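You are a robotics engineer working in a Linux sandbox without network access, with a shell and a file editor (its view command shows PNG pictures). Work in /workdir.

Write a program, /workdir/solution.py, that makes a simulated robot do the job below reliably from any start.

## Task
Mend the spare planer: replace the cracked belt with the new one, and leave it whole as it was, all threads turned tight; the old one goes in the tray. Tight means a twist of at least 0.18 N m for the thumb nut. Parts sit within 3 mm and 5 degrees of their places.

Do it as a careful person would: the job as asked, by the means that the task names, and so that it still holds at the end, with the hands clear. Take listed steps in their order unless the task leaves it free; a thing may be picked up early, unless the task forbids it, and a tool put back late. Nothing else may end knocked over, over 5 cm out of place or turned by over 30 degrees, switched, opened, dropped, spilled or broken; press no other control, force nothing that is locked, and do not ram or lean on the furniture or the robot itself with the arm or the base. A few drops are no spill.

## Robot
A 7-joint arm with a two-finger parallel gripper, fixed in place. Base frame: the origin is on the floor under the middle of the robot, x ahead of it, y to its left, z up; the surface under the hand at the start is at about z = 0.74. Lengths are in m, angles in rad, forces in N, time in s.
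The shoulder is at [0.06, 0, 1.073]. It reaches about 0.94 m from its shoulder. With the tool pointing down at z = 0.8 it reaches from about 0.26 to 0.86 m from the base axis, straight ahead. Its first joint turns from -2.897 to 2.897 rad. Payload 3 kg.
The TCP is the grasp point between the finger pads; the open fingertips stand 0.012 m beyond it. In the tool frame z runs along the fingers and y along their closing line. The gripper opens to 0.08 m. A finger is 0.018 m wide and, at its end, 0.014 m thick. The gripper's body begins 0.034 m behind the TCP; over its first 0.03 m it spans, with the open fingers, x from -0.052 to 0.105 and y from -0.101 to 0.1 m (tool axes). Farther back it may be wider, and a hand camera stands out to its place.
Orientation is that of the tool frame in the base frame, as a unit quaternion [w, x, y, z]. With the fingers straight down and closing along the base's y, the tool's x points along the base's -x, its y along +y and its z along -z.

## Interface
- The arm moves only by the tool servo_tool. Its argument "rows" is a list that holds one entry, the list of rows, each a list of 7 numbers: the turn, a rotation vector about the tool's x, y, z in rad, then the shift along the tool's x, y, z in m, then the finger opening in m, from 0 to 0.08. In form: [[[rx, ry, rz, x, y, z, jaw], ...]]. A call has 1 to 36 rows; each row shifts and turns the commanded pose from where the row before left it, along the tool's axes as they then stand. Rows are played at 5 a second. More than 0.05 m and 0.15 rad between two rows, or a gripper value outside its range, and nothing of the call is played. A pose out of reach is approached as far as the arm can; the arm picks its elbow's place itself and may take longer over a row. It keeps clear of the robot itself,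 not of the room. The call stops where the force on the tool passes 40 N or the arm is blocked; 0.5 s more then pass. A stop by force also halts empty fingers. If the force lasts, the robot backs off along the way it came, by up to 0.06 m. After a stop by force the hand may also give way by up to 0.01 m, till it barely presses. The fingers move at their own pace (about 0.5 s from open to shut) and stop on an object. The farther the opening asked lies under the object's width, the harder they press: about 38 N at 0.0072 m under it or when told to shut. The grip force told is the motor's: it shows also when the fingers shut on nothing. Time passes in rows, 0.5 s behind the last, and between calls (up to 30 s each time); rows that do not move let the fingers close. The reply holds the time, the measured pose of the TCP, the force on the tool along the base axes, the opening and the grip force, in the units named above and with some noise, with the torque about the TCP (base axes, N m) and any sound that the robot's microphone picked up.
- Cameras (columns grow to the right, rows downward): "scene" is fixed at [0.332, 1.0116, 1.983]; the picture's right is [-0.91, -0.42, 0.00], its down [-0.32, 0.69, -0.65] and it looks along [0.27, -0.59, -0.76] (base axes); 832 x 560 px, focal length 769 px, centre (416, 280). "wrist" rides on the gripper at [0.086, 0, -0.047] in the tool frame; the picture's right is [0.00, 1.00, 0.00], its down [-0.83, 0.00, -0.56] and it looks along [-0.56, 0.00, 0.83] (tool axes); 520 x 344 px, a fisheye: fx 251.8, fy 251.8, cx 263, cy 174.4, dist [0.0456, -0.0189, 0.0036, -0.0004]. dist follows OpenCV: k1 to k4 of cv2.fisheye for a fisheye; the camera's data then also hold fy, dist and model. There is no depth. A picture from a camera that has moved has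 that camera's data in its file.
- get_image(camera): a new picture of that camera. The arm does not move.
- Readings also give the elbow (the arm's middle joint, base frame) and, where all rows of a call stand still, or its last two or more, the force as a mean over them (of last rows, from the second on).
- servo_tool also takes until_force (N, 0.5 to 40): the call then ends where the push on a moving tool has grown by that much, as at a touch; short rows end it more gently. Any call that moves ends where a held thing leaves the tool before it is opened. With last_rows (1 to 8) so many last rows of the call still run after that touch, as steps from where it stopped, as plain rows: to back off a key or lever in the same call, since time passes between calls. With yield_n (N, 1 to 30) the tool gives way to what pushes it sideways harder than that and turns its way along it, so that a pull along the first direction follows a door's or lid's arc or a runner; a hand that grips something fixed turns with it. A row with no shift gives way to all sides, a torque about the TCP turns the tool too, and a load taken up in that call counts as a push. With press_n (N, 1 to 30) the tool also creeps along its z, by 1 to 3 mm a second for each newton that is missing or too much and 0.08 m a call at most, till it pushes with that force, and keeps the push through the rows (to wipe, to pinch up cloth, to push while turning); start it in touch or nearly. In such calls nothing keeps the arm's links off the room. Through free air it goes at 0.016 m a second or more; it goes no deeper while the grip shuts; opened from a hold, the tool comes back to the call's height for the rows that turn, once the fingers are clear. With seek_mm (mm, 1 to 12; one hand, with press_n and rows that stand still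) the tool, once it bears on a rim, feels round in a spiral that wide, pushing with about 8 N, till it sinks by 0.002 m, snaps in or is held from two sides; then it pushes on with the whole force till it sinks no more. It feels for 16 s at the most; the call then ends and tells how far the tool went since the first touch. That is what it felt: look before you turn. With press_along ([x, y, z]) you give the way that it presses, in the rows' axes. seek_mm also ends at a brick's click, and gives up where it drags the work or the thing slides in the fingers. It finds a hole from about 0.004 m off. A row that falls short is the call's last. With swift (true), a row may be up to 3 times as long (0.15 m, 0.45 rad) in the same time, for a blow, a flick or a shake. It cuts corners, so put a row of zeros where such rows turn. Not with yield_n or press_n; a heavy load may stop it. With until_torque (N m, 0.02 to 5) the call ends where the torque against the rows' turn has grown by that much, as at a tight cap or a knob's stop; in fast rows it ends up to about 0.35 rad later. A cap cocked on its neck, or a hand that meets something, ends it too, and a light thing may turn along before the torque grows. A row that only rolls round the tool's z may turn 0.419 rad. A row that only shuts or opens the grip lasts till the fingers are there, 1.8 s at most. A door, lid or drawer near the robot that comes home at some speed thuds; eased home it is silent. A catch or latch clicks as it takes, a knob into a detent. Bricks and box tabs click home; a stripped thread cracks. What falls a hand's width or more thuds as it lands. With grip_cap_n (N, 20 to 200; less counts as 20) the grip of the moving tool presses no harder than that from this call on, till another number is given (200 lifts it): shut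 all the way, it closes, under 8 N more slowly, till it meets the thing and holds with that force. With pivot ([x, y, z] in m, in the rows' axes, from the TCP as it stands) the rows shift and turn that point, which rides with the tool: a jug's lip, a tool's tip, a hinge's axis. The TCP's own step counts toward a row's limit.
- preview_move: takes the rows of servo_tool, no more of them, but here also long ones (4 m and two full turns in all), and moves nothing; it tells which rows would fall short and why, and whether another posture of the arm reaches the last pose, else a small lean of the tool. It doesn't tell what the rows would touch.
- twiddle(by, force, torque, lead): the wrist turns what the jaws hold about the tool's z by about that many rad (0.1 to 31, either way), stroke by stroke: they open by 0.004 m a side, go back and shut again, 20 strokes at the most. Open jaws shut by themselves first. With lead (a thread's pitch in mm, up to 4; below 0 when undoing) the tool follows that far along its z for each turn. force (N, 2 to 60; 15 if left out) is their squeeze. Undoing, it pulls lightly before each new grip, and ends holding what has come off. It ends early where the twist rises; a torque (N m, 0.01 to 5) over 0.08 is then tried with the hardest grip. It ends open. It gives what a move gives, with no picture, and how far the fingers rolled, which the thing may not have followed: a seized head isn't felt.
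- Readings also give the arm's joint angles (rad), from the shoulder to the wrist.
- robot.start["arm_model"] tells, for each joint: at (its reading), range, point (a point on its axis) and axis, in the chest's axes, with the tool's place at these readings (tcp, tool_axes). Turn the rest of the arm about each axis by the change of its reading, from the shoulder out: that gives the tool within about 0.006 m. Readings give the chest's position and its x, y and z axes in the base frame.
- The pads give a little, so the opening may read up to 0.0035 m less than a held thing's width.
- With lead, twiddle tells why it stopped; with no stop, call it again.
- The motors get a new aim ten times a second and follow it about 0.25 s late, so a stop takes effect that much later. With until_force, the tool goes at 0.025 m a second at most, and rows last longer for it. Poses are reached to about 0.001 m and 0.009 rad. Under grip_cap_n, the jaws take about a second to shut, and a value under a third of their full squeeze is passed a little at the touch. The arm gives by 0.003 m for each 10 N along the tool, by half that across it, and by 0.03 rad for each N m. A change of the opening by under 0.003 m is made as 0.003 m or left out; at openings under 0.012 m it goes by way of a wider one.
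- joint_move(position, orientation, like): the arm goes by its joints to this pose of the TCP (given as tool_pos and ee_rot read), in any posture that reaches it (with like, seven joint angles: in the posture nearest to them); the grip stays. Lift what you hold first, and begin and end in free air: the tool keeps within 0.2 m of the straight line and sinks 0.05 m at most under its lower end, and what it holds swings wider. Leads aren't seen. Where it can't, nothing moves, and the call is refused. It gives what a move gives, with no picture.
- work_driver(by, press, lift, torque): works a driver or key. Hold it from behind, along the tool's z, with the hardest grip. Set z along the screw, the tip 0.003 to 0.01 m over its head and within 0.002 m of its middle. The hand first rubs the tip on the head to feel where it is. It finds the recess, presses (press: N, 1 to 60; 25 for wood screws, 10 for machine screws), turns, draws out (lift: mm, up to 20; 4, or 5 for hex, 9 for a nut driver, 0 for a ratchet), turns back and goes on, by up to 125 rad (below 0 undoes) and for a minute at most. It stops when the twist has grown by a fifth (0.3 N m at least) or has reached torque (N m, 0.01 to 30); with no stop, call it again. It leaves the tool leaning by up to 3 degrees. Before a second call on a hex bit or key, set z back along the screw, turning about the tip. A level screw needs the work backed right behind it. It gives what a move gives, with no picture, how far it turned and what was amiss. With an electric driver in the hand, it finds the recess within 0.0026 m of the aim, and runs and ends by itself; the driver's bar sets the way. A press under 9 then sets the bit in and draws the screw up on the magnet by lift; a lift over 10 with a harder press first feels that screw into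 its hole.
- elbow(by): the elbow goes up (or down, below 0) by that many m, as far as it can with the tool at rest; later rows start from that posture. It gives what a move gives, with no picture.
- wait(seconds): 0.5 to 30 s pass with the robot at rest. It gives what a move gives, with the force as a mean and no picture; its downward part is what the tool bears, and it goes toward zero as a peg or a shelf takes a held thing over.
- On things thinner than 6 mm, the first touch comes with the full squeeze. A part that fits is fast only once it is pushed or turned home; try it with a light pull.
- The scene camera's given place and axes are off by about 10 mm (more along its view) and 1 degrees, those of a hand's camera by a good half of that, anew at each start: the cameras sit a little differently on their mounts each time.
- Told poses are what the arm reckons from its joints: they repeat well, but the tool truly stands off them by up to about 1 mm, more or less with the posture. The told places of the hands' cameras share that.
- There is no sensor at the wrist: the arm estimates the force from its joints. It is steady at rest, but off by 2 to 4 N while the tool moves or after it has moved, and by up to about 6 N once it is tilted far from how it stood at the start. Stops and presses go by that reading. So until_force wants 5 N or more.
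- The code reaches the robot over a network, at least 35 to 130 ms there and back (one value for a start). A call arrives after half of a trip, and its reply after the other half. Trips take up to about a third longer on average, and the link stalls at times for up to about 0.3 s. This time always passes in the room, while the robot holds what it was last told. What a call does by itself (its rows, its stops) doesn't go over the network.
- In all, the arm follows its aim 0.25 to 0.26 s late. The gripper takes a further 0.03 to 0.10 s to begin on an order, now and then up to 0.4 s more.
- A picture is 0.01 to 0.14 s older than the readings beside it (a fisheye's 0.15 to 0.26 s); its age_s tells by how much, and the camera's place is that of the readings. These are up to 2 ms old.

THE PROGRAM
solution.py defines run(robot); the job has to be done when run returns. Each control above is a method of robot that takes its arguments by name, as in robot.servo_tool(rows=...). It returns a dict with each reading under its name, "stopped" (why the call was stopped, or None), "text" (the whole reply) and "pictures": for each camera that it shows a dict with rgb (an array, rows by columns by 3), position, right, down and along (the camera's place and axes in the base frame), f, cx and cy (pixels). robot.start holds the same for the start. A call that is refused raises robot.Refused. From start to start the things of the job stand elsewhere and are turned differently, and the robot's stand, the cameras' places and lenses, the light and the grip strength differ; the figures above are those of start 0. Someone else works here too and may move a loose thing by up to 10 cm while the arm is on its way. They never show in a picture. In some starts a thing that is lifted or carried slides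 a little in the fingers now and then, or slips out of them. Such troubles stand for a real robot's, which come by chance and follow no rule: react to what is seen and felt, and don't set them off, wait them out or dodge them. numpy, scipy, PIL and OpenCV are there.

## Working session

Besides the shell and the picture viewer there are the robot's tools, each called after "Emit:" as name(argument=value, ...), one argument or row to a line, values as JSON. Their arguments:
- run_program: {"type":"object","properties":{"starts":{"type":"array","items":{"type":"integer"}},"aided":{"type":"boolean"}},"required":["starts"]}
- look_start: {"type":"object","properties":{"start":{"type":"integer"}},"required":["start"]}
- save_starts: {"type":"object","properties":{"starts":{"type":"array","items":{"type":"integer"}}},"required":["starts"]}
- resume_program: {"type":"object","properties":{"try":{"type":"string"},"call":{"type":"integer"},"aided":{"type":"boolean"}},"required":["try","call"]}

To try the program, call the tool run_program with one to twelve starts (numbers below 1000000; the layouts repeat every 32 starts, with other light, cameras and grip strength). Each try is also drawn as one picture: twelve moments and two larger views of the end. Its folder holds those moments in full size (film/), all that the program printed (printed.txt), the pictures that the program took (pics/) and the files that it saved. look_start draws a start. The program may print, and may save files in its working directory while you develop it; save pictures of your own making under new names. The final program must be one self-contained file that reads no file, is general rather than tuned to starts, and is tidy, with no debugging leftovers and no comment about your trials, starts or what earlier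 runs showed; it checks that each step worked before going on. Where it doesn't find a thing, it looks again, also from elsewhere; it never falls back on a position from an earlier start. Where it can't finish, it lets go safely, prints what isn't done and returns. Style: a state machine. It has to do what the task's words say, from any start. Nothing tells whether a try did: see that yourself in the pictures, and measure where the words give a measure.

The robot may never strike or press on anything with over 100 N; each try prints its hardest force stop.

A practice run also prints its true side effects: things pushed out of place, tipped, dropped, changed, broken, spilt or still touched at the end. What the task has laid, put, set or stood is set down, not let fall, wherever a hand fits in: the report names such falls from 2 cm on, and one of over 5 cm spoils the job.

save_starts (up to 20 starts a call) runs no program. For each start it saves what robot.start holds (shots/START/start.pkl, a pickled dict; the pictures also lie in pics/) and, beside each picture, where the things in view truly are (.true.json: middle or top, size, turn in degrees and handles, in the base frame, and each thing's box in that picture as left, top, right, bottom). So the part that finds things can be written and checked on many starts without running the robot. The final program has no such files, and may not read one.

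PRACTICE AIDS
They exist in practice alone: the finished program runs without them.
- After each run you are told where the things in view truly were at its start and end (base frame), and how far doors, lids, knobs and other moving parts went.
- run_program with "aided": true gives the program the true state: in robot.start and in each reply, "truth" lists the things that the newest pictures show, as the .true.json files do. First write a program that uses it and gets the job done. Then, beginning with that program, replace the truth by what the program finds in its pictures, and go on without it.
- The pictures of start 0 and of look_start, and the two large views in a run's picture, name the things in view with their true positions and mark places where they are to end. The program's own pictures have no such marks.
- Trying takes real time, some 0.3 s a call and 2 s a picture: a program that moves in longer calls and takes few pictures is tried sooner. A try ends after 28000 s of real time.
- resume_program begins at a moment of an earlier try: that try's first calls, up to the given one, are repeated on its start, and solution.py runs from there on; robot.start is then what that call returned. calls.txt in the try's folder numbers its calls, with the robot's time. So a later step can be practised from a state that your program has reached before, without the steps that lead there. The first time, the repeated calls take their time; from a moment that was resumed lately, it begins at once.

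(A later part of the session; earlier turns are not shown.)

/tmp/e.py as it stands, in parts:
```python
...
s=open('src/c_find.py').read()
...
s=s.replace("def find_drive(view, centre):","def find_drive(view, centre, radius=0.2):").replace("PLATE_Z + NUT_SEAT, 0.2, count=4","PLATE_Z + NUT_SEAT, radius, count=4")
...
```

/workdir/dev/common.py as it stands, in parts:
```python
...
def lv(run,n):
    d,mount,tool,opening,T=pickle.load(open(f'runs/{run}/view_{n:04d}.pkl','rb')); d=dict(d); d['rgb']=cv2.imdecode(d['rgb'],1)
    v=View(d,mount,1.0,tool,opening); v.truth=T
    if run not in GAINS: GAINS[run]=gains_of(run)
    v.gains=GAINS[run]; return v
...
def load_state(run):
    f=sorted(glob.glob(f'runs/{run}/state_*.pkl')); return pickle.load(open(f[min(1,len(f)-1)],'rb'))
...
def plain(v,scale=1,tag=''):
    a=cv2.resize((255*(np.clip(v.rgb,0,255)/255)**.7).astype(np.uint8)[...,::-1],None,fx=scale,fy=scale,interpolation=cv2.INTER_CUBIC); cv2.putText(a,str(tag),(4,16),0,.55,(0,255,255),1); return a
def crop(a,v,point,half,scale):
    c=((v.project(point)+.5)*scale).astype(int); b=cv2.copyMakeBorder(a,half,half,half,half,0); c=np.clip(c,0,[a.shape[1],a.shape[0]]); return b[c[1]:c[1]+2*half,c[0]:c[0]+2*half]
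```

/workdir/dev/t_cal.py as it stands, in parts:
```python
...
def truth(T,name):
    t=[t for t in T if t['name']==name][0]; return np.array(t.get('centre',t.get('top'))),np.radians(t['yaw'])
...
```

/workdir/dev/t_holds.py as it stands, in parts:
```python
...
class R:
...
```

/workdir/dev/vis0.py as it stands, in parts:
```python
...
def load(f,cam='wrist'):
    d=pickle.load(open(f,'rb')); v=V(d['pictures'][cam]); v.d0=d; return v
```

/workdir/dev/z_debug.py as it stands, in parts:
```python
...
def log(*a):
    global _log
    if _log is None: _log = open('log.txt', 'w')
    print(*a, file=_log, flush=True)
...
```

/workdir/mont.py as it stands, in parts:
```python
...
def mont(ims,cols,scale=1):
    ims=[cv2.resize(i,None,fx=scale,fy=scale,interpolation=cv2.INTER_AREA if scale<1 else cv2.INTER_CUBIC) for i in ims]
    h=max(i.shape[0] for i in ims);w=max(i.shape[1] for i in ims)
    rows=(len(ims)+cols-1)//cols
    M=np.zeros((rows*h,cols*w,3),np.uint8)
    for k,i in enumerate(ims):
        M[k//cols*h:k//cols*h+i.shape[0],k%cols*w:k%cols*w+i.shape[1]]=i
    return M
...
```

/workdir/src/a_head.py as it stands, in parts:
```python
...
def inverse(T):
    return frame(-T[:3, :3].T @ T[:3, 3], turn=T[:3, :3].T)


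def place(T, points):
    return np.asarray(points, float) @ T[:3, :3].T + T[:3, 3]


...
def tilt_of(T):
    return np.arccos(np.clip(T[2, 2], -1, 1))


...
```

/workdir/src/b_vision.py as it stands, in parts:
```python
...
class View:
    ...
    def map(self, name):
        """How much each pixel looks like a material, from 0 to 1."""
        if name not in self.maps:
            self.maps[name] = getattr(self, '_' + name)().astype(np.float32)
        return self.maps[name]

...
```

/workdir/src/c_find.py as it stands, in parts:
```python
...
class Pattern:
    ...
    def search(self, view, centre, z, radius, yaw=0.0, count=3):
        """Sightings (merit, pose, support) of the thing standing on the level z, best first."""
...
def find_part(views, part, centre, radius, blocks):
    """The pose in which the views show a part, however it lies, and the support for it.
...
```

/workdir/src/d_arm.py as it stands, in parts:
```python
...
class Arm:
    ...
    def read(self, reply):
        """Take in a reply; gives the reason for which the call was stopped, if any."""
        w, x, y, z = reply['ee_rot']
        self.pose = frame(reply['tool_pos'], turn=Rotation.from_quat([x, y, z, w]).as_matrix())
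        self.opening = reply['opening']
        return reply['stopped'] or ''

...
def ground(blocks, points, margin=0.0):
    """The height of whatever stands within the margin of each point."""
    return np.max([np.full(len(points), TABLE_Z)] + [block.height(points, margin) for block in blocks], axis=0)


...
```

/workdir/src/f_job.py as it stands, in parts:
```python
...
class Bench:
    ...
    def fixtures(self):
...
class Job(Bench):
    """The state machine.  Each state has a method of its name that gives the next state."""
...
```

```bash
cd /workdir && sed -n 292,330p src/f_job.py; cat dev/z_debug.py dev/z_drop.py dev/common.py rs.sh lg.sh sv.py
```

```text
        tool = part.pose @ hold.tool
        self.arm.move(shifted(tool, -NEAR * hold.down), 0.01)
        if self.arm.feel_down(tool, 8) > 0.003:
            self.miss(part, hold, 'came down on something at')

    def shut_on(self, part, hold):
        for cap in (GENTLE, part.squeeze):
            self.arm.grip(0.0, grip_cap_n=cap)
        if not hold.width[0] < self.arm.opening < hold.width[1]:
            self.miss(part, hold, 'have not got')
        self.held, part.hold, part.grip, part.fitted = part, hold, hold.grip, False
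        self.arm.least_opening = hold.width[0]

    def slide(self, part, hold):
        """Draw a hooked part along the table into the open, toward the robot."""
        part.lost = True
        blocks, start, points = self.blocks(), self.arm.aim, place(part.pose, part.points)
        x, y, _ = place(inverse(self.cradle), part.centre)
        ways = []
        for aside in np.arange(-0.12, 0.13, 0.03):
            shift = self.cradle[:3, :3] @ [min(-0.18 - x, -0.03), aside, 0]
            way = between(start, shifted(start, shift), 0.01, 0.1)
            cramped = np.mean([min(crowding(blocks, blocks, tool, hold.opening), 99)
                               + 20 * (ground(blocks, points + tool[:3, 3] - start[:3, 3], 0.01).max() > TABLE_Z)
                               for tool in way])
            ways.append((cramped + 3 * abs(abs(y + aside) - 0.29) * (x > -0.06) + abs(aside), len(ways), way, shift))
        _, _, way, shift = min(ways)
        self.arm.follow(way, until_force=14)
        part.pose = shifted(part.pose, (self.arm.pose[:3, 3] - start[:3, 3]) * [1, 1, 0])
        self.arm.move(shifted(self.arm.aim, 0.004 * Z - 0.006 * unit(shift)))
        self.arm.rise(HOVER)

    def unscrew(self, hold):
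        """Turn the nut off its stud; where the wrist does not tell that it is off, a light pull does."""
        loose = shifted(self.seat(self.nut), THREAD * Z) @ hold.tool
        for _ in range(7):
            stop, _ = self.arm.twiddle(by=-31, force=20, torque=0.8, lead=-1)
            if 'come off' not in stop:
                if self.arm.pose[2, 3] < loose[2, 3] + 0.002:


# ======== dev only
import pickle, time, traceback
np.set_printoptions(legacy='1.25', suppress=True, linewidth=250)
_log = None
def log(*a):
    global _log
    if _log is None: _log = open('log.txt', 'w')
    print(*a, file=_log, flush=True)
def _f(T): return f"[{T[0,3]*1e3:.1f} {T[1,3]*1e3:.1f} {T[2,3]*1e3:.1f} yaw {np.degrees(yaw_of(T)):.1f} tilt {np.degrees(tilt_of(T)):.1f}]" if T is not None else None
def _t(T):
    p = posture(T); return f"[{p[0]*1e3:.1f} {p[1]*1e3:.1f} {p[2]*1e3:.1f} yaw {np.degrees(p[3]):.1f} lean {np.degrees(p[4:]).round(1)}]"
class Spy:
    def __init__(s, r): s.r = r; s.start = r.start; s.Refused = r.Refused; s.n = 0; s.truth = {}
    def __getattr__(s, name):
        def call(**k):
            rep = getattr(s.r, name)(**k); s.n += 1
            if 'truth' in rep:
                s.truth = {t['name']: t for t in rep['truth']}
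            if name == 'get_image':
                log(f'  #{s.n} pic', [(n, t['centre'], t.get('yaw'), t.get('tilt')) for n, t in s.truth.items() if n in ('belt', 'cracked belt', 'belt cover', 'thumb nut')] or '')
            elif name == 'preview_move':
                if 'short' in rep['text']: log(f'  #{s.n} preview', rep['text'][:200])
            else:
                extra = [l[:170] for l in rep['text'].split('\n') if not l.startswith(('elbow', 'chest', 'time_s', 'tool_pos', 'ee_rot', 'force', 'mean f', 'ft_t', 'opening', 'finger_f', 'joint'))]
                opt = {a: b for a, b in k.items() if a != 'rows'}
                if name != 'wait' or extra: log(f"  #{s.n} {name[:5]} {len(k['rows'][0]) if 'rows' in k else ''} {opt or ''} t={rep['time_s']} p={rep['tool_pos']} F={rep['force']} w={rep['opening']}", *extra)
            return rep
        return call
def _tr(s, p):
    t = s.robot.truth.get('belt' if p is s.new_belt else p.name)
    if t is None: return 'no truth'
    mid = p.middle if p is not s.nut else np.array([0, 0, .0075])
    return f"TRUTH off {((place(p.pose, mid) - t['centre']) * 1e3).round().astype(int)} tilt {t.get('tilt')} in cradle {(place(inverse(s.cradle), t['centre']) * 1e3).round().astype(int)}"
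def _wrap(cls, name, show):
    old = getattr(cls, name)
    def new(self, *a, **k):
        try: r = old(self, *a, **k)
        except Trouble as e:
            log(f'! {name}: {e}'); raise
        log(f'> {name}', show(self, r, *a)); return r
    setattr(cls, name, new)
_fit = fit
_last = [0]
def fit(*a, **k):
    r = _fit(*a, **k); _last[0] = round(r[1], 2); return r
_wrap(Bench, 'find_planer', lambda s, r: _f(s.drive))
_wrap(Bench, 'calibrate_camera', lambda s, r: (_f(s.drive), (untwist(s.arm.mount) * [1e3, 1e3, 1e3, 57.3, 57.3, 57.3]).round(1)))
_wrap(Bench, 'find_card', lambda s, r, v: _f(s.card))
_wrap(Bench, 'find_tray', lambda s, r: _f(s.tray))
_wrap(Bench, 'review_drive', lambda s, r, v: (_f(s.drive), _last[0]))
_wrap(Bench, 'locate', lambda s, r, p: (p.name, _f(p.pose), p.fitted, _tr(s, p)))
_wrap(Bench, 'search_round', lambda s, r, p, at: (p.name, s.robot.n, (place(inverse(s.cradle), at)[:2] * 1e3).round(), _f(r[0]), round(r[1], 2)))
_wrap(Bench, 'review', lambda s, r, p: (p.name, _f(p.pose), _last[0], _tr(s, p)))
_wrap(Bench, 'inspect', lambda s, r, p: (p.name, 'tool on part', _t(inverse(p.grip)), 'part', _f(s.arm.pose @ p.grip), round(support([r], p.shape, r.tool @ p.grip, p.held_mask), 2)))
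_wrap(Bench, 'is_seated', lambda s, r, p: (p.name, r, _f(p.pose), _f(s.seat(p))))
_wrap(Bench, 'choose', lambda s, r, *a: (_t(r[0]), round(stretch(r[0]), 3), getattr(r[1], 'cost', '')))
_wrap(Bench, 'clings', lambda s, r, p, g: (p.name, r))
_wrap(Bench, 'put_on', lambda s, r, p: (p.name, round(r * 1e3, 1)))
def _state(name):
    old = getattr(Job, name)
    def new(self):
        log(f'=== {name} (call {self.robot.n}, cpu {time.process_time():.0f})')
        pickle.dump(self.snapshot(), open(f'state_{self.robot.n:04d}_{name}.pkl', 'wb'))
        return old(self)
    setattr(Job, name, new)
def _snap(s):
    return dict(drive=s.drive, tray=s.tray, card=s.card, mount=s.arm.mount, parts=[(p.pose, p.lost, p.fitted, p.grip) for p in s.parts], held=None if s.held is None else s.parts.index(s.held), jaw=s.arm.jaw)
Job.snapshot = _snap
for _s in list(State)[:-1]: _state(_s.name.lower())
_look = Arm.look
def _keep(self):
    self.settle(self.robot.wait(seconds=0.5))
    picture = self.robot.get_image(camera='wrist')['pictures']['wrist']
    d = dict(picture); d['rgb'] = cv2.imencode('.png', np.asarray(picture['rgb'], np.uint8))[1]
    pickle.dump((d, self.mount, self.pose, self.opening, self.robot.truth), open(f'view_{self.robot.n:04d}.pkl', 'wb'))
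    return View(picture, self.mount, self.gains, self.pose, self.opening)
Arm.look = _keep
def run(robot):
    try: Job(Spy(robot)).run()
    except Exception:
        log(traceback.format_exc()); raise


# ======== dev: let parts fall at random moments of the job
import random
_follow = Arm.follow
_job = []
def _dropping(self, way, **options):
    job = _job[0]
    if job.held is not None and job.fuse is not None and self.least_opening is not None and not options:
        while job.fuse < len(way) - 1 and way[job.fuse][2, 3] < TABLE_Z + 0.13: job.fuse += 1
        if job.fuse >= len(way) - 1:
            job.fuse = max(0, job.fuse - len(way))
        else:
            k, job.fuse = job.fuse, None
            while k > 33:
                _follow(self, way[:20]); way = way[20:]; k -= 20
            rows = self.rows(way[:k + 2])
            for r in rows[k:]: r[6] = min(.08, self.opening + .008)
            self.least_opening = None; self.jaw = rows[-1][6]
            rep = self.robot.servo_tool(rows=[rows]); self.aim = way[k + 1]; self.settle(rep)
            log('! DROP', job.held.name, 'at', (place(inverse(job.cradle), (way[k] @ job.held.grip)[:3, 3]) * 1e3).round())
            print('injected drop:', job.held.name)
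            raise Slipped('dropped')
    return _follow(self, way, **options)
Arm.follow = _dropping
_init = Job.__init__
def _new(self, robot):
    _init(self, robot); self.fuse = None; self.phases = set(); _job.append(self)
    self.rng = random.Random(repr((SALT, robot.start['tool_pos'], robot.start['pictures']['scene']['rgb'][::50, ::50].tolist())))
Job.__init__ = _new
_shut = Bench.shut_on
def _shut_on(self, part, hold):
    phase = (part.name, self.new_belt.fitted)
    if phase not in self.phases:
        self.phases.add(phase)
        self.fuse = self.rng.randrange(4, 32) if self.rng.random() < CHANCE else None
    else:
        self.fuse = None
    _shut(self, part, hold)
Bench.shut_on = _shut_on
import pickle,glob,sys,time,json
exec(''.join(open(f).read() for f in sorted(glob.glob('src/*.py'))))
sys.path.insert(0,'.'); from mont import mont
np.set_printoptions(legacy='1.25',suppress=True,linewidth=200)
src=open('dev/t_cal.py').read(); exec(src[src.index('def ld('):src.index('if __name__')])
def err(T,c,yaw,off=0.0):
    return ((place(T,[off,0,0])-c)[:2]*1e3).round(1).tolist(),round(np.degrees(wrap(yaw_of(T)-yaw)),1)
def lv(run,n):
    d,mount,tool,opening,T=pickle.load(open(f'runs/{run}/view_{n:04d}.pkl','rb')); d=dict(d); d['rgb']=cv2.imdecode(d['rgb'],1)
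    v=View(d,mount,1.0,tool,opening); v.truth=T
    if run not in GAINS: GAINS[run]=gains_of(run)
    v.gains=GAINS[run]; return v
GAINS={}
def load_state(run):
    f=sorted(glob.glob(f'runs/{run}/state_*.pkl')); return pickle.load(open(f[min(1,len(f)-1)],'rb'))
def gains_of(run):
    GAINS[run]=1.0; s=load_state(run)
    if s['drive'] is None or run=='022_start30':
        v=lv(run,3); return colour_gains([v],np.r_[v.truth['belt cover']['centre'][:2],TABLE_Z]+AROUND)
    C=lifted(s['drive'],TABLE_Z)@frame(yaw=-DRIVE_SKEW)
    return colour_gains([lv(run,n) for n in views_of(run) if n<34],place(C,grid(-.26,-.14,-.16,.16,0)))
def views_of(run): return [int(f[-8:-4]) for f in sorted(glob.glob(f'runs/{run}/view_*.pkl'))]
HALF={'belt':.006,'cracked belt':.006,'belt cover':.0125,'thumb nut':.0075}
def tp(v,name):
    t=v.truth[name]; return frame(np.array(t['centre'])-HALF[name]*Z,np.radians(t['yaw'])+np.pi)@frame([0 if name=='thumb nut' else .003,0,0])
def plain(v,scale=1,tag=''):
    a=cv2.resize((255*(np.clip(v.rgb,0,255)/255)**.7).astype(np.uint8)[...,::-1],None,fx=scale,fy=scale,interpolation=cv2.INTER_CUBIC); cv2.putText(a,str(tag),(4,16),0,.55,(0,255,255),1); return a
def crop(a,v,point,half,scale):
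    c=((v.project(point)+.5)*scale).astype(int); b=cv2.copyMakeBorder(a,half,half,half,half,0); c=np.clip(c,0,[a.shape[1],a.shape[0]]); return b[c[1]:c[1]+2*half,c[0]:c[0]+2*half]
#!/bin/bash
# rs.sh RUN : troubles and searches
grep -E '^(!|> (locate|search_round))|passed its limit|blocked|Trace|Error' runs/$1/log.txt | grep -vE "^! (put_on|find_tray): dropped" | sed -E 's/yaw //g; s/array\(//; s/  +/ /g' | awk '/search_round/{s=$0; if (s ~ /0\.[89][0-9]?\)$/ || s ~ /1\.0\)$/) next} {print}' | sed -E "s/'\[[0-9. -]+tilt/'[tilt/" | cut -c1-${2:-150}
#!/bin/bash
# lg.sh run : high-level log
grep -E '^(=|>|!|Trace|  File|[A-Za-z]*Error)|stopped|preview|sound|heard' runs/$1/log.txt | cut -c1-${2:-200}
# sv.py run cols scale n... : montage of logged views
exec(open('dev/common.py').read())
run=sys.argv[1]; al=views_of(run); ns=[]
for a in sys.argv[4:]:
    if '-' in a: lo,hi=map(int,a.split('-')); ns+=[n for n in al if lo<=n<=hi]
    else: ns.append(int(a))
cv2.imwrite('v/a.png',mont([plain(lv(run,n),float(sys.argv[3]),n) for n in ns],int(sys.argv[2])))
```

```bash
cd /workdir && ls runs | tail -30; for s in 3 8 9; do echo == $s; ./rs.sh 027_start$s 2>&1 | cut -c1-220 | head -50; done
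```

```text
021_start17
021_start7
021_start8
021_start9
022_start15
022_start17
022_start18
022_start19
022_start20
022_start22
022_start23
022_start24
022_start25
022_start26
022_start27
022_start30
023_start30
024_start30
025_start15
026_start2
026_start30
026_start7
027_start0
027_start1
027_start3
027_start4
027_start5
027_start6
027_start8
027_start9
== 3
> locate ('new belt', '[tilt 0.0]', False, 'TRUTH off [1 2 0] tilt 0 in cradle [ 84 240 6]')
! DROP thumb nut at [-55. -3. 213.]
> search_round ('thumb nut', 83, [-68., -4.]), None, 0.0)
> search_round ('thumb nut', 101, [40., 0.]), '[tilt 98.0]', 0.67)
> search_round ('thumb nut', 110, [-180., 0.]), None, 0.0)
> search_round ('thumb nut', 128, [180., 140.]), '[tilt 133.5]', 0.35)
> search_round ('thumb nut', 137, [-200., -260.]), None, 0.0)
> search_round ('thumb nut', 155, [-200., 260.]), '[tilt 90.0]', 0.73)
> locate ('thumb nut', '[tilt 90.0]', False, 'TRUTH off [0 1 0] tilt 90 in cradle [-290 198 12]')
! DROP belt cover at [-127. -100. 176.]
> locate ('belt cover', '[tilt 0.0]', False, 'TRUTH off [0 1 0] tilt 0 in cradle [-298 -116 12]')
! DROP cracked belt at [ -15. -114. 213.]
> locate ('cracked belt', '[tilt 13.1]', False, 'TRUTH off [1 1 0] tilt 13 in cradle [ -15 -108 170]')
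> locate ('new belt', '[tilt 0.0]', False, 'TRUTH off [1 1 0] tilt 0 in cradle [ 3 265 6]')
! DROP new belt at [-112. 115. 176.]
> locate ('new belt', '[tilt 0.0]', False, 'TRUTH off [1 1 0] tilt 0 in cradle [-110 129 6]')
> locate ('new belt', '[tilt 0.0]', False, 'TRUTH off [1 1 0] tilt 0 in cradle [-170 120 6]')
! DROP belt cover at [-170. -65. 117.]
> locate ('belt cover', '[tilt 0.0]', False, 'TRUTH off [1 1 0] tilt 0 in cradle [-191 -58 12]')
> locate ('thumb nut', '[tilt 90.6]', False, 'TRUTH off [0 1 0] tilt 90 in cradle [-244 107 12]')
> locate ('thumb nut', '[tilt 0.0]', False, 'TRUTH off [1 1 0] tilt 0 in cradle [-166 -10 7]')
== 8
> locate ('new belt', '[tilt 0.0]', False, 'TRUTH off [0 1 0] tilt 0 in cradle [ 78 286 6]')
! DROP thumb nut at [ 0. 0. 232.]
> locate ('thumb nut', '[tilt 0.6]', True, 'TRUTH off [0 0 0] tilt 0 in cradle [ 0 0 194]')
! DROP belt cover at [-154. -122. 126.]
> locate ('belt cover', '[tilt 0.0]', False, 'TRUTH off [0 1 0] tilt 0 in cradle [-154 -118 12]')
! DROP cracked belt at [ -0. 0. 213.]
> search_round ('cracked belt', 181, [ -1., -20.]), '[tilt 0.8]', 0.68)
> search_round ('cracked belt', 199, [40., -0.]), '[tilt 0.2]', 0.7)
> locate ('cracked belt', '[tilt 0.2]', True, 'TRUTH off [0 1 0] tilt 0 in cradle [ 1 -3 167]')
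! DROP new belt at [ 61. 268. 121.]
> locate ('new belt', '[tilt 0.0]', False, 'TRUTH off [0 1 0] tilt 0 in cradle [ 72 274 6]')
! DROP belt cover at [-151. -116. 126.]
> locate ('belt cover', '[tilt 0.0]', False, 'TRUTH off [0 1 0] tilt 0 in cradle [-153 -114 12]')
! DROP thumb nut at [-127. -5. 158.]
> locate ('thumb nut', '[tilt 0.0]', False, 'TRUTH off [0 1 0] tilt 0 in cradle [-134 -6 7]')
== 9
> locate ('new belt', '[tilt 0.0]', False, 'TRUTH off [-1 0 0] tilt 0 in cradle [-45 300 6]')
! DROP belt cover at [-123. -97. 176.]
> locate ('belt cover', '[tilt 0.0]', False, 'TRUTH off [ 0 -1 0] tilt 0 in cradle [-141 -73 12]')
! DROP cracked belt at [ -50. -281. 219.]
> locate ('cracked belt', '[tilt 22.5]', False, 'TRUTH off [-1 -1 0] tilt 23 in cradle [ -53 -281 32]')
! DROP new belt at [-85. 245. 127.]
> locate ('new belt', '[tilt 0.0]', False, 'TRUTH off [-1 -1 0] tilt 0 in cradle [-86 257 6]')
! DROP belt cover at [ 1. -2. 198.]
> locate ('belt cover', '[tilt 14.6]', False, 'TRUTH off [-1 -1 0] tilt 15 in cradle [ 3 -12 180]')
! put_on: the part has slipped out of the fingers
> locate ('thumb nut', '[tilt 0.0]', False, 'TRUTH off [-1 -1 0] tilt 0 in cradle [-100 -5 7]')
```

```bash
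cd /workdir && cat dev/t_holds.py | head -40; cat dev/t_m.py; cat dev/sub.py; grep -h "search_round" runs/027_start5/log.txt | cut -c1-140 | head -40; grep -h -E "search_round|DROP" runs/027_start6/log.txt | cut -c1-140 | head -24
```

```text
exec(open('dev/common.py').read())
class R:
    start=dict(ee_rot=[0,0,1,0],tool_pos=[.5,0,1.],opening=.08,stopped=None)
    def preview_move(s,**k): return dict(text='')
def bench(run='022_start15'):
    b=Job(R()); s=load_state(run); b.drive,b.tray,b.card=s['drive'],s['tray'],s['card']; return b
def show(t): p=posture(t); return f"z {p[2]*1e3:.0f} yaw {np.degrees(p[3]):.0f} lean {np.degrees(lean_of(t)):.0f}"
if __name__=='__main__':
  b=bench()
  for p in b.parts[:3]:
    p.pose=b.seat(p); t0=time.time(); t,h=b.best_hold(p); print(p.name,show(t),round(h.cost,2),h.tool[:3,3].round(4),round(time.time()-t0,2))
  for p in b.parts: p.fitted=False; p.pose=None
  for p,at,yaw,rot in [(b.nut,(-.16,0),0,(0,0,0)),(b.nut,(-.072,0),0,(np.pi,0,0)),(b.nut,(-.2,.1),.5,(np.pi/2,0,0)),(b.nut,(-.072,.1),0,(np.pi/2,0,0)),(b.nut,(-.072,.1),1.57,(np.pi/2,0,0)),(b.nut,(-.2,.1),.5,(.54,0,0)),
     (b.cover,(-.16,-.1),0,(0,0,0)),(b.cover,(-.1,-.1),1.5,(0,0,0)),(b.cover,(-.2,-.1),.3,(np.pi,0,0)),(b.cover,(-.1,-.1),1.3,(np.pi,0,0)),(b.cover,(-.2,-.1),.3,(np.pi/2,0,0)),
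     (b.new_belt,(0,.25),0,(0,0,0)),(b.new_belt,(.12,.23),1,(0,0,0)),(b.new_belt,(-.09,0),1.57,(0,0,0)),(b.new_belt,(-.2,0),.5,(np.pi/2,0,0)),(b.new_belt,(-.2,0),.5,(.8,0,0)),(b.old_belt,(.025,-.293),1.5,(0,0,0))]:
    P=b.cradle@frame([*at,0],yaw)@twist(np.r_[0,0,0,rot])@frame(-p.middle); lev=TRAY_FLOOR_Z if p is b.old_belt else TABLE_Z; p.put_at(resting(P,place(P,p.points),lev),lev); t0=time.time()
    try:
        t,h=b.best_hold(p); out=f"{show(t)} cost {h.cost:.1f} at {(h.tool[:3,3]*1e3).round()} open {h.opening} hook {h.width is None} askew {np.degrees(lean_of(h.tool)):.0f} ({time.time()-t0:.1f}s)"
        if h.width:
            b.held,p.hold,p.grip=p,h,h.grip; t0=time.time()
            tg=[(abs(np.sin(y))*.5,b.cradle@frame([x,0,0],y)) for x in (-.165,-.19) for y in np.radians(range(0,360,30))]
            t,_=b.choose(b.lay_options(p,tg,(0,-12,12)),b.blocks(),b.blocks()); out+=f" -> lay {show(t)} give {np.degrees(tilt_of(t@p.grip)):.0f} ({time.time()-t0:.1f}s)"
    except Trouble as e: out=str(e)
    print(p.name,at,yaw,np.degrees(rot[0]).round(),out); p.pose=None; b.held=None
exec(open('dev/common.py').read())
ims=[]
for run,name,lo,hi,sc in [('027_start0','cracked belt',160,178,1.5),('027_start0','belt',382,400,1.5),('027_start5','cracked belt',241,259,1.5),('027_start6','cracked belt',129,147,1.5)]:
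    ns=[n for n in views_of(run) if lo<n<=hi][-6:]; vs=[lv(run,n) for n in ns]
    t=[v.truth[name] for v in vs if name in v.truth][-1]; print(run,t,ns)
    for n,v in zip(ns,vs):
        a=crop(plain(v,sc),v,np.array(t['centre']),130,sc).copy(); cv2.putText(a,f"{run[9:]}/{n}",(4,16),0,.55,(0,255,255),1); ims.append(a)
cv2.imwrite('v/a.png',mont(ims,6))
def sub(f,a,b,n=1):
    s=open(f).read(); assert s.count(a)>=1,(f,a); open(f,'w').write(s.replace(a,b) if n==0 else s.replace(a,b,n))
def between_(f,a,b,new):
    s=open(f).read(); i=s.index(a); j=s.index(b,i) if b else len(s); open(f,'w').write(s[:i]+new+s[j:])
> search_round ('new belt', 51, array([ 20., 280.]), '[408.3 645.1 740.3 yaw 107.8 tilt 0.7]', 0.87)
> search_round ('thumb nut', 92, array([-56.,  -2.]), '[639.0 524.7 847.9 yaw -26.5 tilt 83.1]', 0.39)
> search_round ('thumb nut', 110, array([40., -0.]), '[649.3 539.8 853.3 yaw 151.1 tilt 94.8]', 0.68)
> search_round ('thumb nut', 119, array([-180.,   -0.]), None, 0.0)
> search_round ('thumb nut', 137, array([180., 140.]), '[391.5 688.5 757.9 yaw -120.1 tilt 145.9]', 0.5)
> search_round ('thumb nut', 155, array([ 20., 280.]), '[394.0 688.3 758.5 yaw 12.9 tilt 160.3]', 0.5)
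> search_round ('thumb nut', 173, array([-200., -260.]), '[478.5 115.5 740.0 yaw 159.7 tilt 1.4]', 1.0)
> search_round ('belt cover', 204, array([-12., -13.]), '[574.1 477.7 895.9 yaw 149.4 tilt 0.5]', 0.94)
> search_round ('cracked belt', 259, array([  -1., -161.]), '[804.5 327.4 774.6 yaw -99.6 tilt 28.7]', 0.15)
> search_round ('cracked belt', 277, array([   0., -300.]), '[825.1 365.8 737.6 yaw 122.3 tilt 21.7]', 0.32)
> search_round ('cracked belt', 295, array([40., -0.]), '[567.4 469.5 902.3 yaw -38.1 tilt 28.3]', 0.28)
> search_round ('cracked belt', 313, array([ 180., -200.]), '[866.6 322.7 740.4 yaw -38.3 tilt 21.9]', 0.29)
> search_round ('cracked belt', 331, array([-200., -260.]), '[746.0 243.4 770.4 yaw -45.9 tilt 43.5]', 0.26)
> search_round ('cracked belt', 349, array([-180.,    0.]), '[537.5 279.9 743.5 yaw -134.9 tilt 42.9]', 0.46)
> search_round ('cracked belt', 367, array([180., 140.]), '[544.6 917.2 787.4 yaw 89.6 tilt 27.7]', 0.42)
> search_round ('cracked belt', 386, array([ -60., -520.]), '[864.0 255.7 761.7 yaw -151.1 tilt 134.2]', 0.23)
> search_round ('cracked belt', 404, array([ 20., 280.]), '[471.7 508.3 922.3 yaw -107.5 tilt 56.0]', 0.09)
> search_round ('cracked belt', 422, array([-200.,  260.]), '[118.6 615.7 733.2 yaw -40.8 tilt 19.9]', 0.39)
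> search_round ('cracked belt', 431, array([-60., 500.]), None, 0.0)
> search_round ('cracked belt', 450, array([  -1., -161.]), '[848.0 338.0 741.5 yaw 131.0 tilt 25.9]', 0.31)
> search_round ('cracked belt', 468, array([   0., -300.]), '[838.8 351.0 739.9 yaw 132.9 tilt 38.0]', 0.27)
> search_round ('cracked belt', 486, array([40., -0.]), '[524.2 507.1 890.6 yaw -50.0 tilt 23.9]', 0.27)
> search_round ('cracked belt', 504, array([ 180., -200.]), '[820.7 365.6 740.9 yaw 126.9 tilt 16.6]', 0.24)
> search_round ('cracked belt', 522, array([-200., -260.]), '[743.8 229.1 753.9 yaw 138.9 tilt 119.2]', 0.5)
> search_round ('cracked belt', 540, array([-180.,    0.]), '[587.0 302.4 778.9 yaw 52.0 tilt 135.7]', 0.13)
> search_round ('cracked belt', 558, array([180., 140.]), '[577.0 912.7 782.3 yaw -100.2 tilt 51.0]', 0.34)
> search_round ('cracked belt', 577, array([ -60., -520.]), '[746.9 236.1 738.0 yaw 139.2 tilt 116.6]', 0.64)
> search_round ('cracked belt', 586, array([ 20., 280.]), None, 0.0)
> search_round ('cracked belt', 604, array([-200.,  260.]), '[114.7 619.7 733.0 yaw -40.9 tilt 20.0]', 0.39)
> search_round ('cracked belt', 613, array([-60., 500.]), None, 0.0)
> search_round ('new belt', 51, array([ 20., 280.]), '[782.7 203.5 740.7 yaw -54.5 tilt 0.8]', 0.88)
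! DROP belt cover at [-154. -122.  126.]
> search_round ('belt cover', 117, array([-169., -130.]), '[611.6 -142.4 739.9 yaw 0.3 tilt 0.1]', 0.96)
! DROP cracked belt at [ -32. -226.  229.]
> search_round ('cracked belt', 147, array([ -37., -240.]), '[724.3 -323.7 731.8 yaw -84.8 tilt 49.5]', 0.33)
> search_round ('cracked belt', 156, array([   0., -300.]), None, 0.0)
> search_round ('cracked belt', 174, array([-200., -260.]), '[732.7 -313.4 739.0 yaw -90.8 tilt 50.9]', 0.37)
> search_round ('cracked belt', 183, array([ 180., -200.]), None, 0.0)
> search_round ('cracked belt', 201, array([40., -0.]), '[796.9 54.4 875.1 yaw 92.4 tilt 92.3]', 0.38)
> search_round ('cracked belt', 219, array([-180.,    0.]), '[797.9 113.0 901.6 yaw -90.0 tilt 47.6]', 0.16)
> search_round ('cracked belt', 237, array([ -60., -520.]), '[745.6 -316.4 748.4 yaw 95.3 tilt 41.3]', 0.35)
> search_round ('cracked belt', 246, array([180., 140.]), None, 0.0)
> search_round ('cracked belt', 255, array([ 20., 280.]), None, 0.0)
> search_round ('cracked belt', 264, array([-200.,  260.]), None, 0.0)
> search_round ('cracked belt', 273, array([-60., 500.]), None, 0.0)
> search_round ('cracked belt', 293, array([ -37., -240.]), '[742.0 -318.1 764.9 yaw -90.1 tilt 59.2]', 0.4)
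> search_round ('cracked belt', 311, array([   0., -300.]), '[891.9 -317.7 737.9 yaw -93.2 tilt 30.8]', 0.38)
> search_round ('cracked belt', 329, array([-200., -260.]), '[709.9 -301.8 766.2 yaw -84.4 tilt 35.7]', 0.41)
> search_round ('cracked belt', 338, array([ 180., -200.]), None, 0.0)
> search_round ('cracked belt', 356, array([40., -0.]), '[767.3 70.4 893.4 yaw 95.6 tilt 19.8]', 0.24)
> search_round ('cracked belt', 374, array([-180.,    0.]), '[792.0 121.1 882.2 yaw 91.2 tilt 36.9]', 0.31)
> search_round ('cracked belt', 392, array([ -60., -520.]), '[717.8 -147.7 745.2 yaw 97.6 tilt 22.9]', 0.3)
> search_round ('cracked belt', 401, array([180., 140.]), None, 0.0)
> search_round ('cracked belt', 419, array([ 20., 280.]), '[916.0 244.9 757.5 yaw 95.1 tilt 50.3]', 0.37)
```

```bash
cd /workdir && cat > dev/slips.py <<'EOF'
import glob,re,sys
for f in sorted(glob.glob('runs/*/log.txt')):
    if len(sys.argv)>1 and f[5:8]<sys.argv[1]: continue
    L=open(f).read().split('\n'); st=None; t0=None; p0=None
    for i,l in enumerate(L):
        if l.startswith('==='): st=l.split()[1]
        m=re.search(r't=([\d.]+) p=\[([^\]]*)\].* w=([\d.]+)',l)
        if not m: continue
        t=float(m[1]); p=[float(x) for x in m[2].split(',')]
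        if 'grip_cap' in l: t0,p0=t,p
        if 'left the tool' in l and not any('DROP' in x for x in L[i:i+2]) and t0:
            print(f[5:-8],st,'dt %.1f'%(t-t0),'moved',[round((a-b)*1e3) for a,b in zip(p,p0)])
EOF
python3 dev/slips.py
```

```text
020_start2 take_new_belt dt 2.3 moved [0, 0, 22]
020_start3 take_nut dt 2.2 moved [1, 0, 23]
020_start5 park_nut dt 9.8 moved [-87, -102, -68]
020_start5 fit_new_belt dt 4.4 moved [42, -18, 73]
022_start17 take_cover dt 1.8 moved [-1, 0, 20]
022_start19 fit_cover dt 4.4 moved [19, 15, 148]
022_start22 unscrew_nut dt 3.6 moved [0, -1, 31]
022_start27 take_nut dt 3.0 moved [0, 0, 34]
026_start2 take_cover dt 2.9 moved [0, -1, 34]
026_start2 take_nut dt 1.4 moved [1, 0, 18]
027_start3 take_nut dt 5.4 moved [38, -70, 36]
027_start9 start_nut dt 5.2 moved [79, -72, 195]
```

```bash
cd /workdir && cat > dev/t_search.py <<'EOF'
import re
exec(open('dev/t_holds.py').read().split("if __name__")[0])
def cases(runs):
    out=[]
    for run in runs:
        L=open(f'runs/{run}/log.txt').read().split('\n'); pics=[]; truth={}; seen=set(); epoch=0; st=None; mine=[]
        for l in L:
            if l.startswith('===') : st=int(re.search(r'call (\d+)',l)[1]); stn=l.split()[1]
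            if 'DROP' in l or 'left the tool' in l or 'grip_cap' in l: epoch+=1
            m=re.match(r'  #(\d+) pic (.*)',l)
            if m:
                pics.append(int(m[1]))
                for n,c,y,t in (eval(m[2]) if m[2].strip() else []): truth[epoch,n]=(np.array(c),y,t)
            m=re.match(r"> search_round \('([a-z ]+)', (\d+), array\(\[(.*?)\]\), (None|'.*'), ([\d.]+)",l)
            if m:
                k=3 if m[4]=='None' else 6; at=tuple(float(x) for x in m[3].split(','))
                if (epoch,m[1],at) in seen: continue
                seen.add((epoch,m[1],at)); mine.append(dict(run=run,name=m[1],ns=pics[-k:],at=at,epoch=epoch,was=float(m[5]),state=(st,stn)))
        for c in mine: c['truth']=truth.get((c['epoch'],'belt' if c['name']=='new belt' else c['name']))
        out+=mine
    return out
def setup(c):
    b=Job(R()); s=pickle.load(open(f"runs/{c['run']}/state_{c['state'][0]:04d}_{c['state'][1]}.pkl",'rb'))
    if s['drive'] is None: s=load_state(c['run'])
    b.drive,b.tray,b.card=s['drive'],s['tray'],s['card']
    for p,q in zip(b.parts,s['parts']): p.fitted=q[2]
    part=[p for p in b.parts if p.name==c['name']][0]; part.fitted=False
    if part is not b.nut and c['state'][1]!='survey': b.nut.fitted=False
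    fx=b.fixtures(); pt=place(b.cradle,[c['at'][0]/1e3,c['at'][1]/1e3,0]); pt[2]=ground(fx,pt[None])[0]
    return b,part,fx,pt,[lv(c['run'],n) for n in c['ns']]
def off(c,part,pose):
    if pose is None or c['truth'] is None: return 999,99
    mid=part.middle if part.name!='thumb nut' else np.array([0,0,.0075]); t=np.degrees(tilt_of(pose)); tt=c['truth'][2] or 0
    if 'belt' in part.name and 'cover' not in part.name: t,tt=min(t,180-t),min(tt,180-tt)
    return round(np.linalg.norm(place(pose,mid)-c['truth'][0])*1e3),round(abs(t-tt))
RUNS=sorted(f[5:] for f in glob.glob('runs/02[6-9]_*')+glob.glob('runs/0[3-9]*'))
if __name__=='__main__':
    name=sys.argv[1]
    for i,c in enumerate(cases(RUNS)):
        if c['name']!=name or c['state'][1]=='survey': continue
        b,part,fx,pt,vs=setup(c); t0=time.time()
        pos=c['truth'] is not None and np.linalg.norm(c['truth'][0][:2]-pt[:2])<.17
        if not pos and len(sys.argv)<3: continue
        pose,bk=find_part(vs[:3],part,pt,.18,fx); s=f"{i} {c['run'][1:]} {c['ns'][0]} {'+' if pos else '-'} far {off(c,part,pose)} {bk:.2f}"
        if len(vs)>3 and pose is not None:
            pose,bk=find_part(vs,part,place(pose,part.middle),.08,fx); s+=f" near {off(c,part,pose)} {bk:.2f}"
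        print(s,f"was {c['was']}",(place(inverse(b.cradle),c['truth'][0])*1e3).round() if pos else '',c['truth'][2] if pos else '',f"{time.time()-t0:.0f}s",flush=True)
EOF
python3 dev/t_search.py "cracked belt" > /tmp/a.txt & python3 dev/t_search.py "thumb nut" > /tmp/b.txt; wait; cat /tmp/a.txt /tmp/b.txt
```

```text
14 26_start7 136 + far (2, 1) 0.97 near (1, 1) 0.95 was 0.95 [  31. -271.   10.] 0 4s
22 27_start0 163 + far (1, 4) 0.72 near (1, 2) 0.63 was 0.63 [  1.  -4. 167.] 0 4s
23 27_start0 181 + far (4, 13) 0.61 near (1, 1) 0.56 was 0.57 [  1.  -4. 167.] 0 4s
56 27_start3 201 + far (1, 0) 0.85 near (1, 0) 0.85 was 0.85 [ -15. -108.  170.] 13 4s
74 27_start5 244 + far (283, 22) 0.66 near (216, 7) 0.32 was 0.15 [   2. -131.  155.] 30 4s
75 27_start5 262 + far (245, 29) 0.60 near (222, 8) 0.32 was 0.32 [   2. -131.  155.] 30 4s
76 27_start5 280 + far (195, 16) 0.54 near (169, 4) 0.21 was 0.28 [   2. -131.  155.] 30 4s
87 27_start6 132 + far (166, 38) 0.75 near (99, 56) 0.51 was 0.33 [ -38. -202.   12.] 20 4s
88 27_start6 150 + far (161, 12) 0.38 was 0.0 [ -38. -202.   12.] 20 2s
102 27_start8 166 + far (1, 4) 0.68 near (1, 1) 0.67 was 0.68 [  1.  -3. 167.] 0 3s
103 27_start8 184 + far (2, 7) 0.66 near (1, 0) 0.70 was 0.7 [  1.  -3. 167.] 0 3s
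109 27_start9 138 + far (1, 1) 0.86 near (1, 0) 0.86 was 0.86 [ -53. -281.   32.] 23 4s
1 26_start2 76 + far (2, 7) 0.93 near (1, 1) 0.89 was 0.89 [-136.  -25.    7.] 0 4s
5 26_start2 296 + far (1, 7) 0.90 near (1, 2) 0.92 was 0.92 [-136.  -25.    7.] 0 4s
12 26_start7 77 + far (2, 1) 0.96 near (1, 1) 0.95 was 0.95 [-164.  -10.    7.] 0 4s
18 26_start7 334 + far (2, 1) 0.92 near (2, 1) 0.94 was 0.94 [-164.  -10.    7.] 0 4s
20 27_start0 77 + far (2, 2) 0.90 near (2, 5) 0.88 was 0.87 [-84.  -3.   7.] 0 4s
54 27_start3 140 + far (5, 0) 0.74 near (1, 1) 0.77 was 0.73 [-290.  198.   12.] 90 4s
61 27_start3 437 + far (1, 2) 0.84 near (1, 1) 0.82 was 0.82 [-244.  107.   12.] 90 4s
62 27_start3 476 + far (2, 2) 0.88 near (2, 1) 0.93 was 0.93 [-166.  -10.    7.] 0 4s
64 27_start4 77 + far (1, 3) 0.99 near (1, 1) 0.96 was 0.96 [-103.   -7.    7.] 0 4s
72 27_start5 158 + far (2, 3) 1.00 near (1, 1) 1.00 was 1.0 [-326. -184.    7.] 0 4s
100 27_start8 75 + far (1, 0) 0.86 near (1, 1) 0.97 was 0.96 [  0.  -0. 194.] 0 4s
106 27_start8 362 + far (1, 2) 0.97 near (1, 1) 0.94 was 0.94 [-134.   -6.    7.] 0 4s
112 27_start9 318 + far (2, 2) 0.90 near (1, 1) 0.92 was 0.92 [-100.   -5.    7.] 0 4s
```

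```bash
cd /workdir && cat > dev/t_m2.py <<'EOF'
exec(open('dev/t_search.py').read().split("if __name__=='__main__':\n    name")[0])
C=cases(RUNS); ims=[]
for i in map(int,sys.argv[2:]):
    c=C[i]; b,part,fx,pt,vs=setup(c)
    for v in vs[:3]:
        ims.append(crop(plain(v,2),v,c['truth'][0],110,2).copy())
    for v in vs[:3]:
        m=cv2.cvtColor(cv2.resize((v.map(sys.argv[1])*255).astype(np.uint8),None,fx=2,fy=2),cv2.COLOR_GRAY2BGR); ims.append(crop(m,v,c['truth'][0],110,2).copy())
cv2.imwrite('v/a.png',mont(ims,6))
EOF
python3 dev/t_m2.py streak 22 74 76 87
```

```text
(no output)
```

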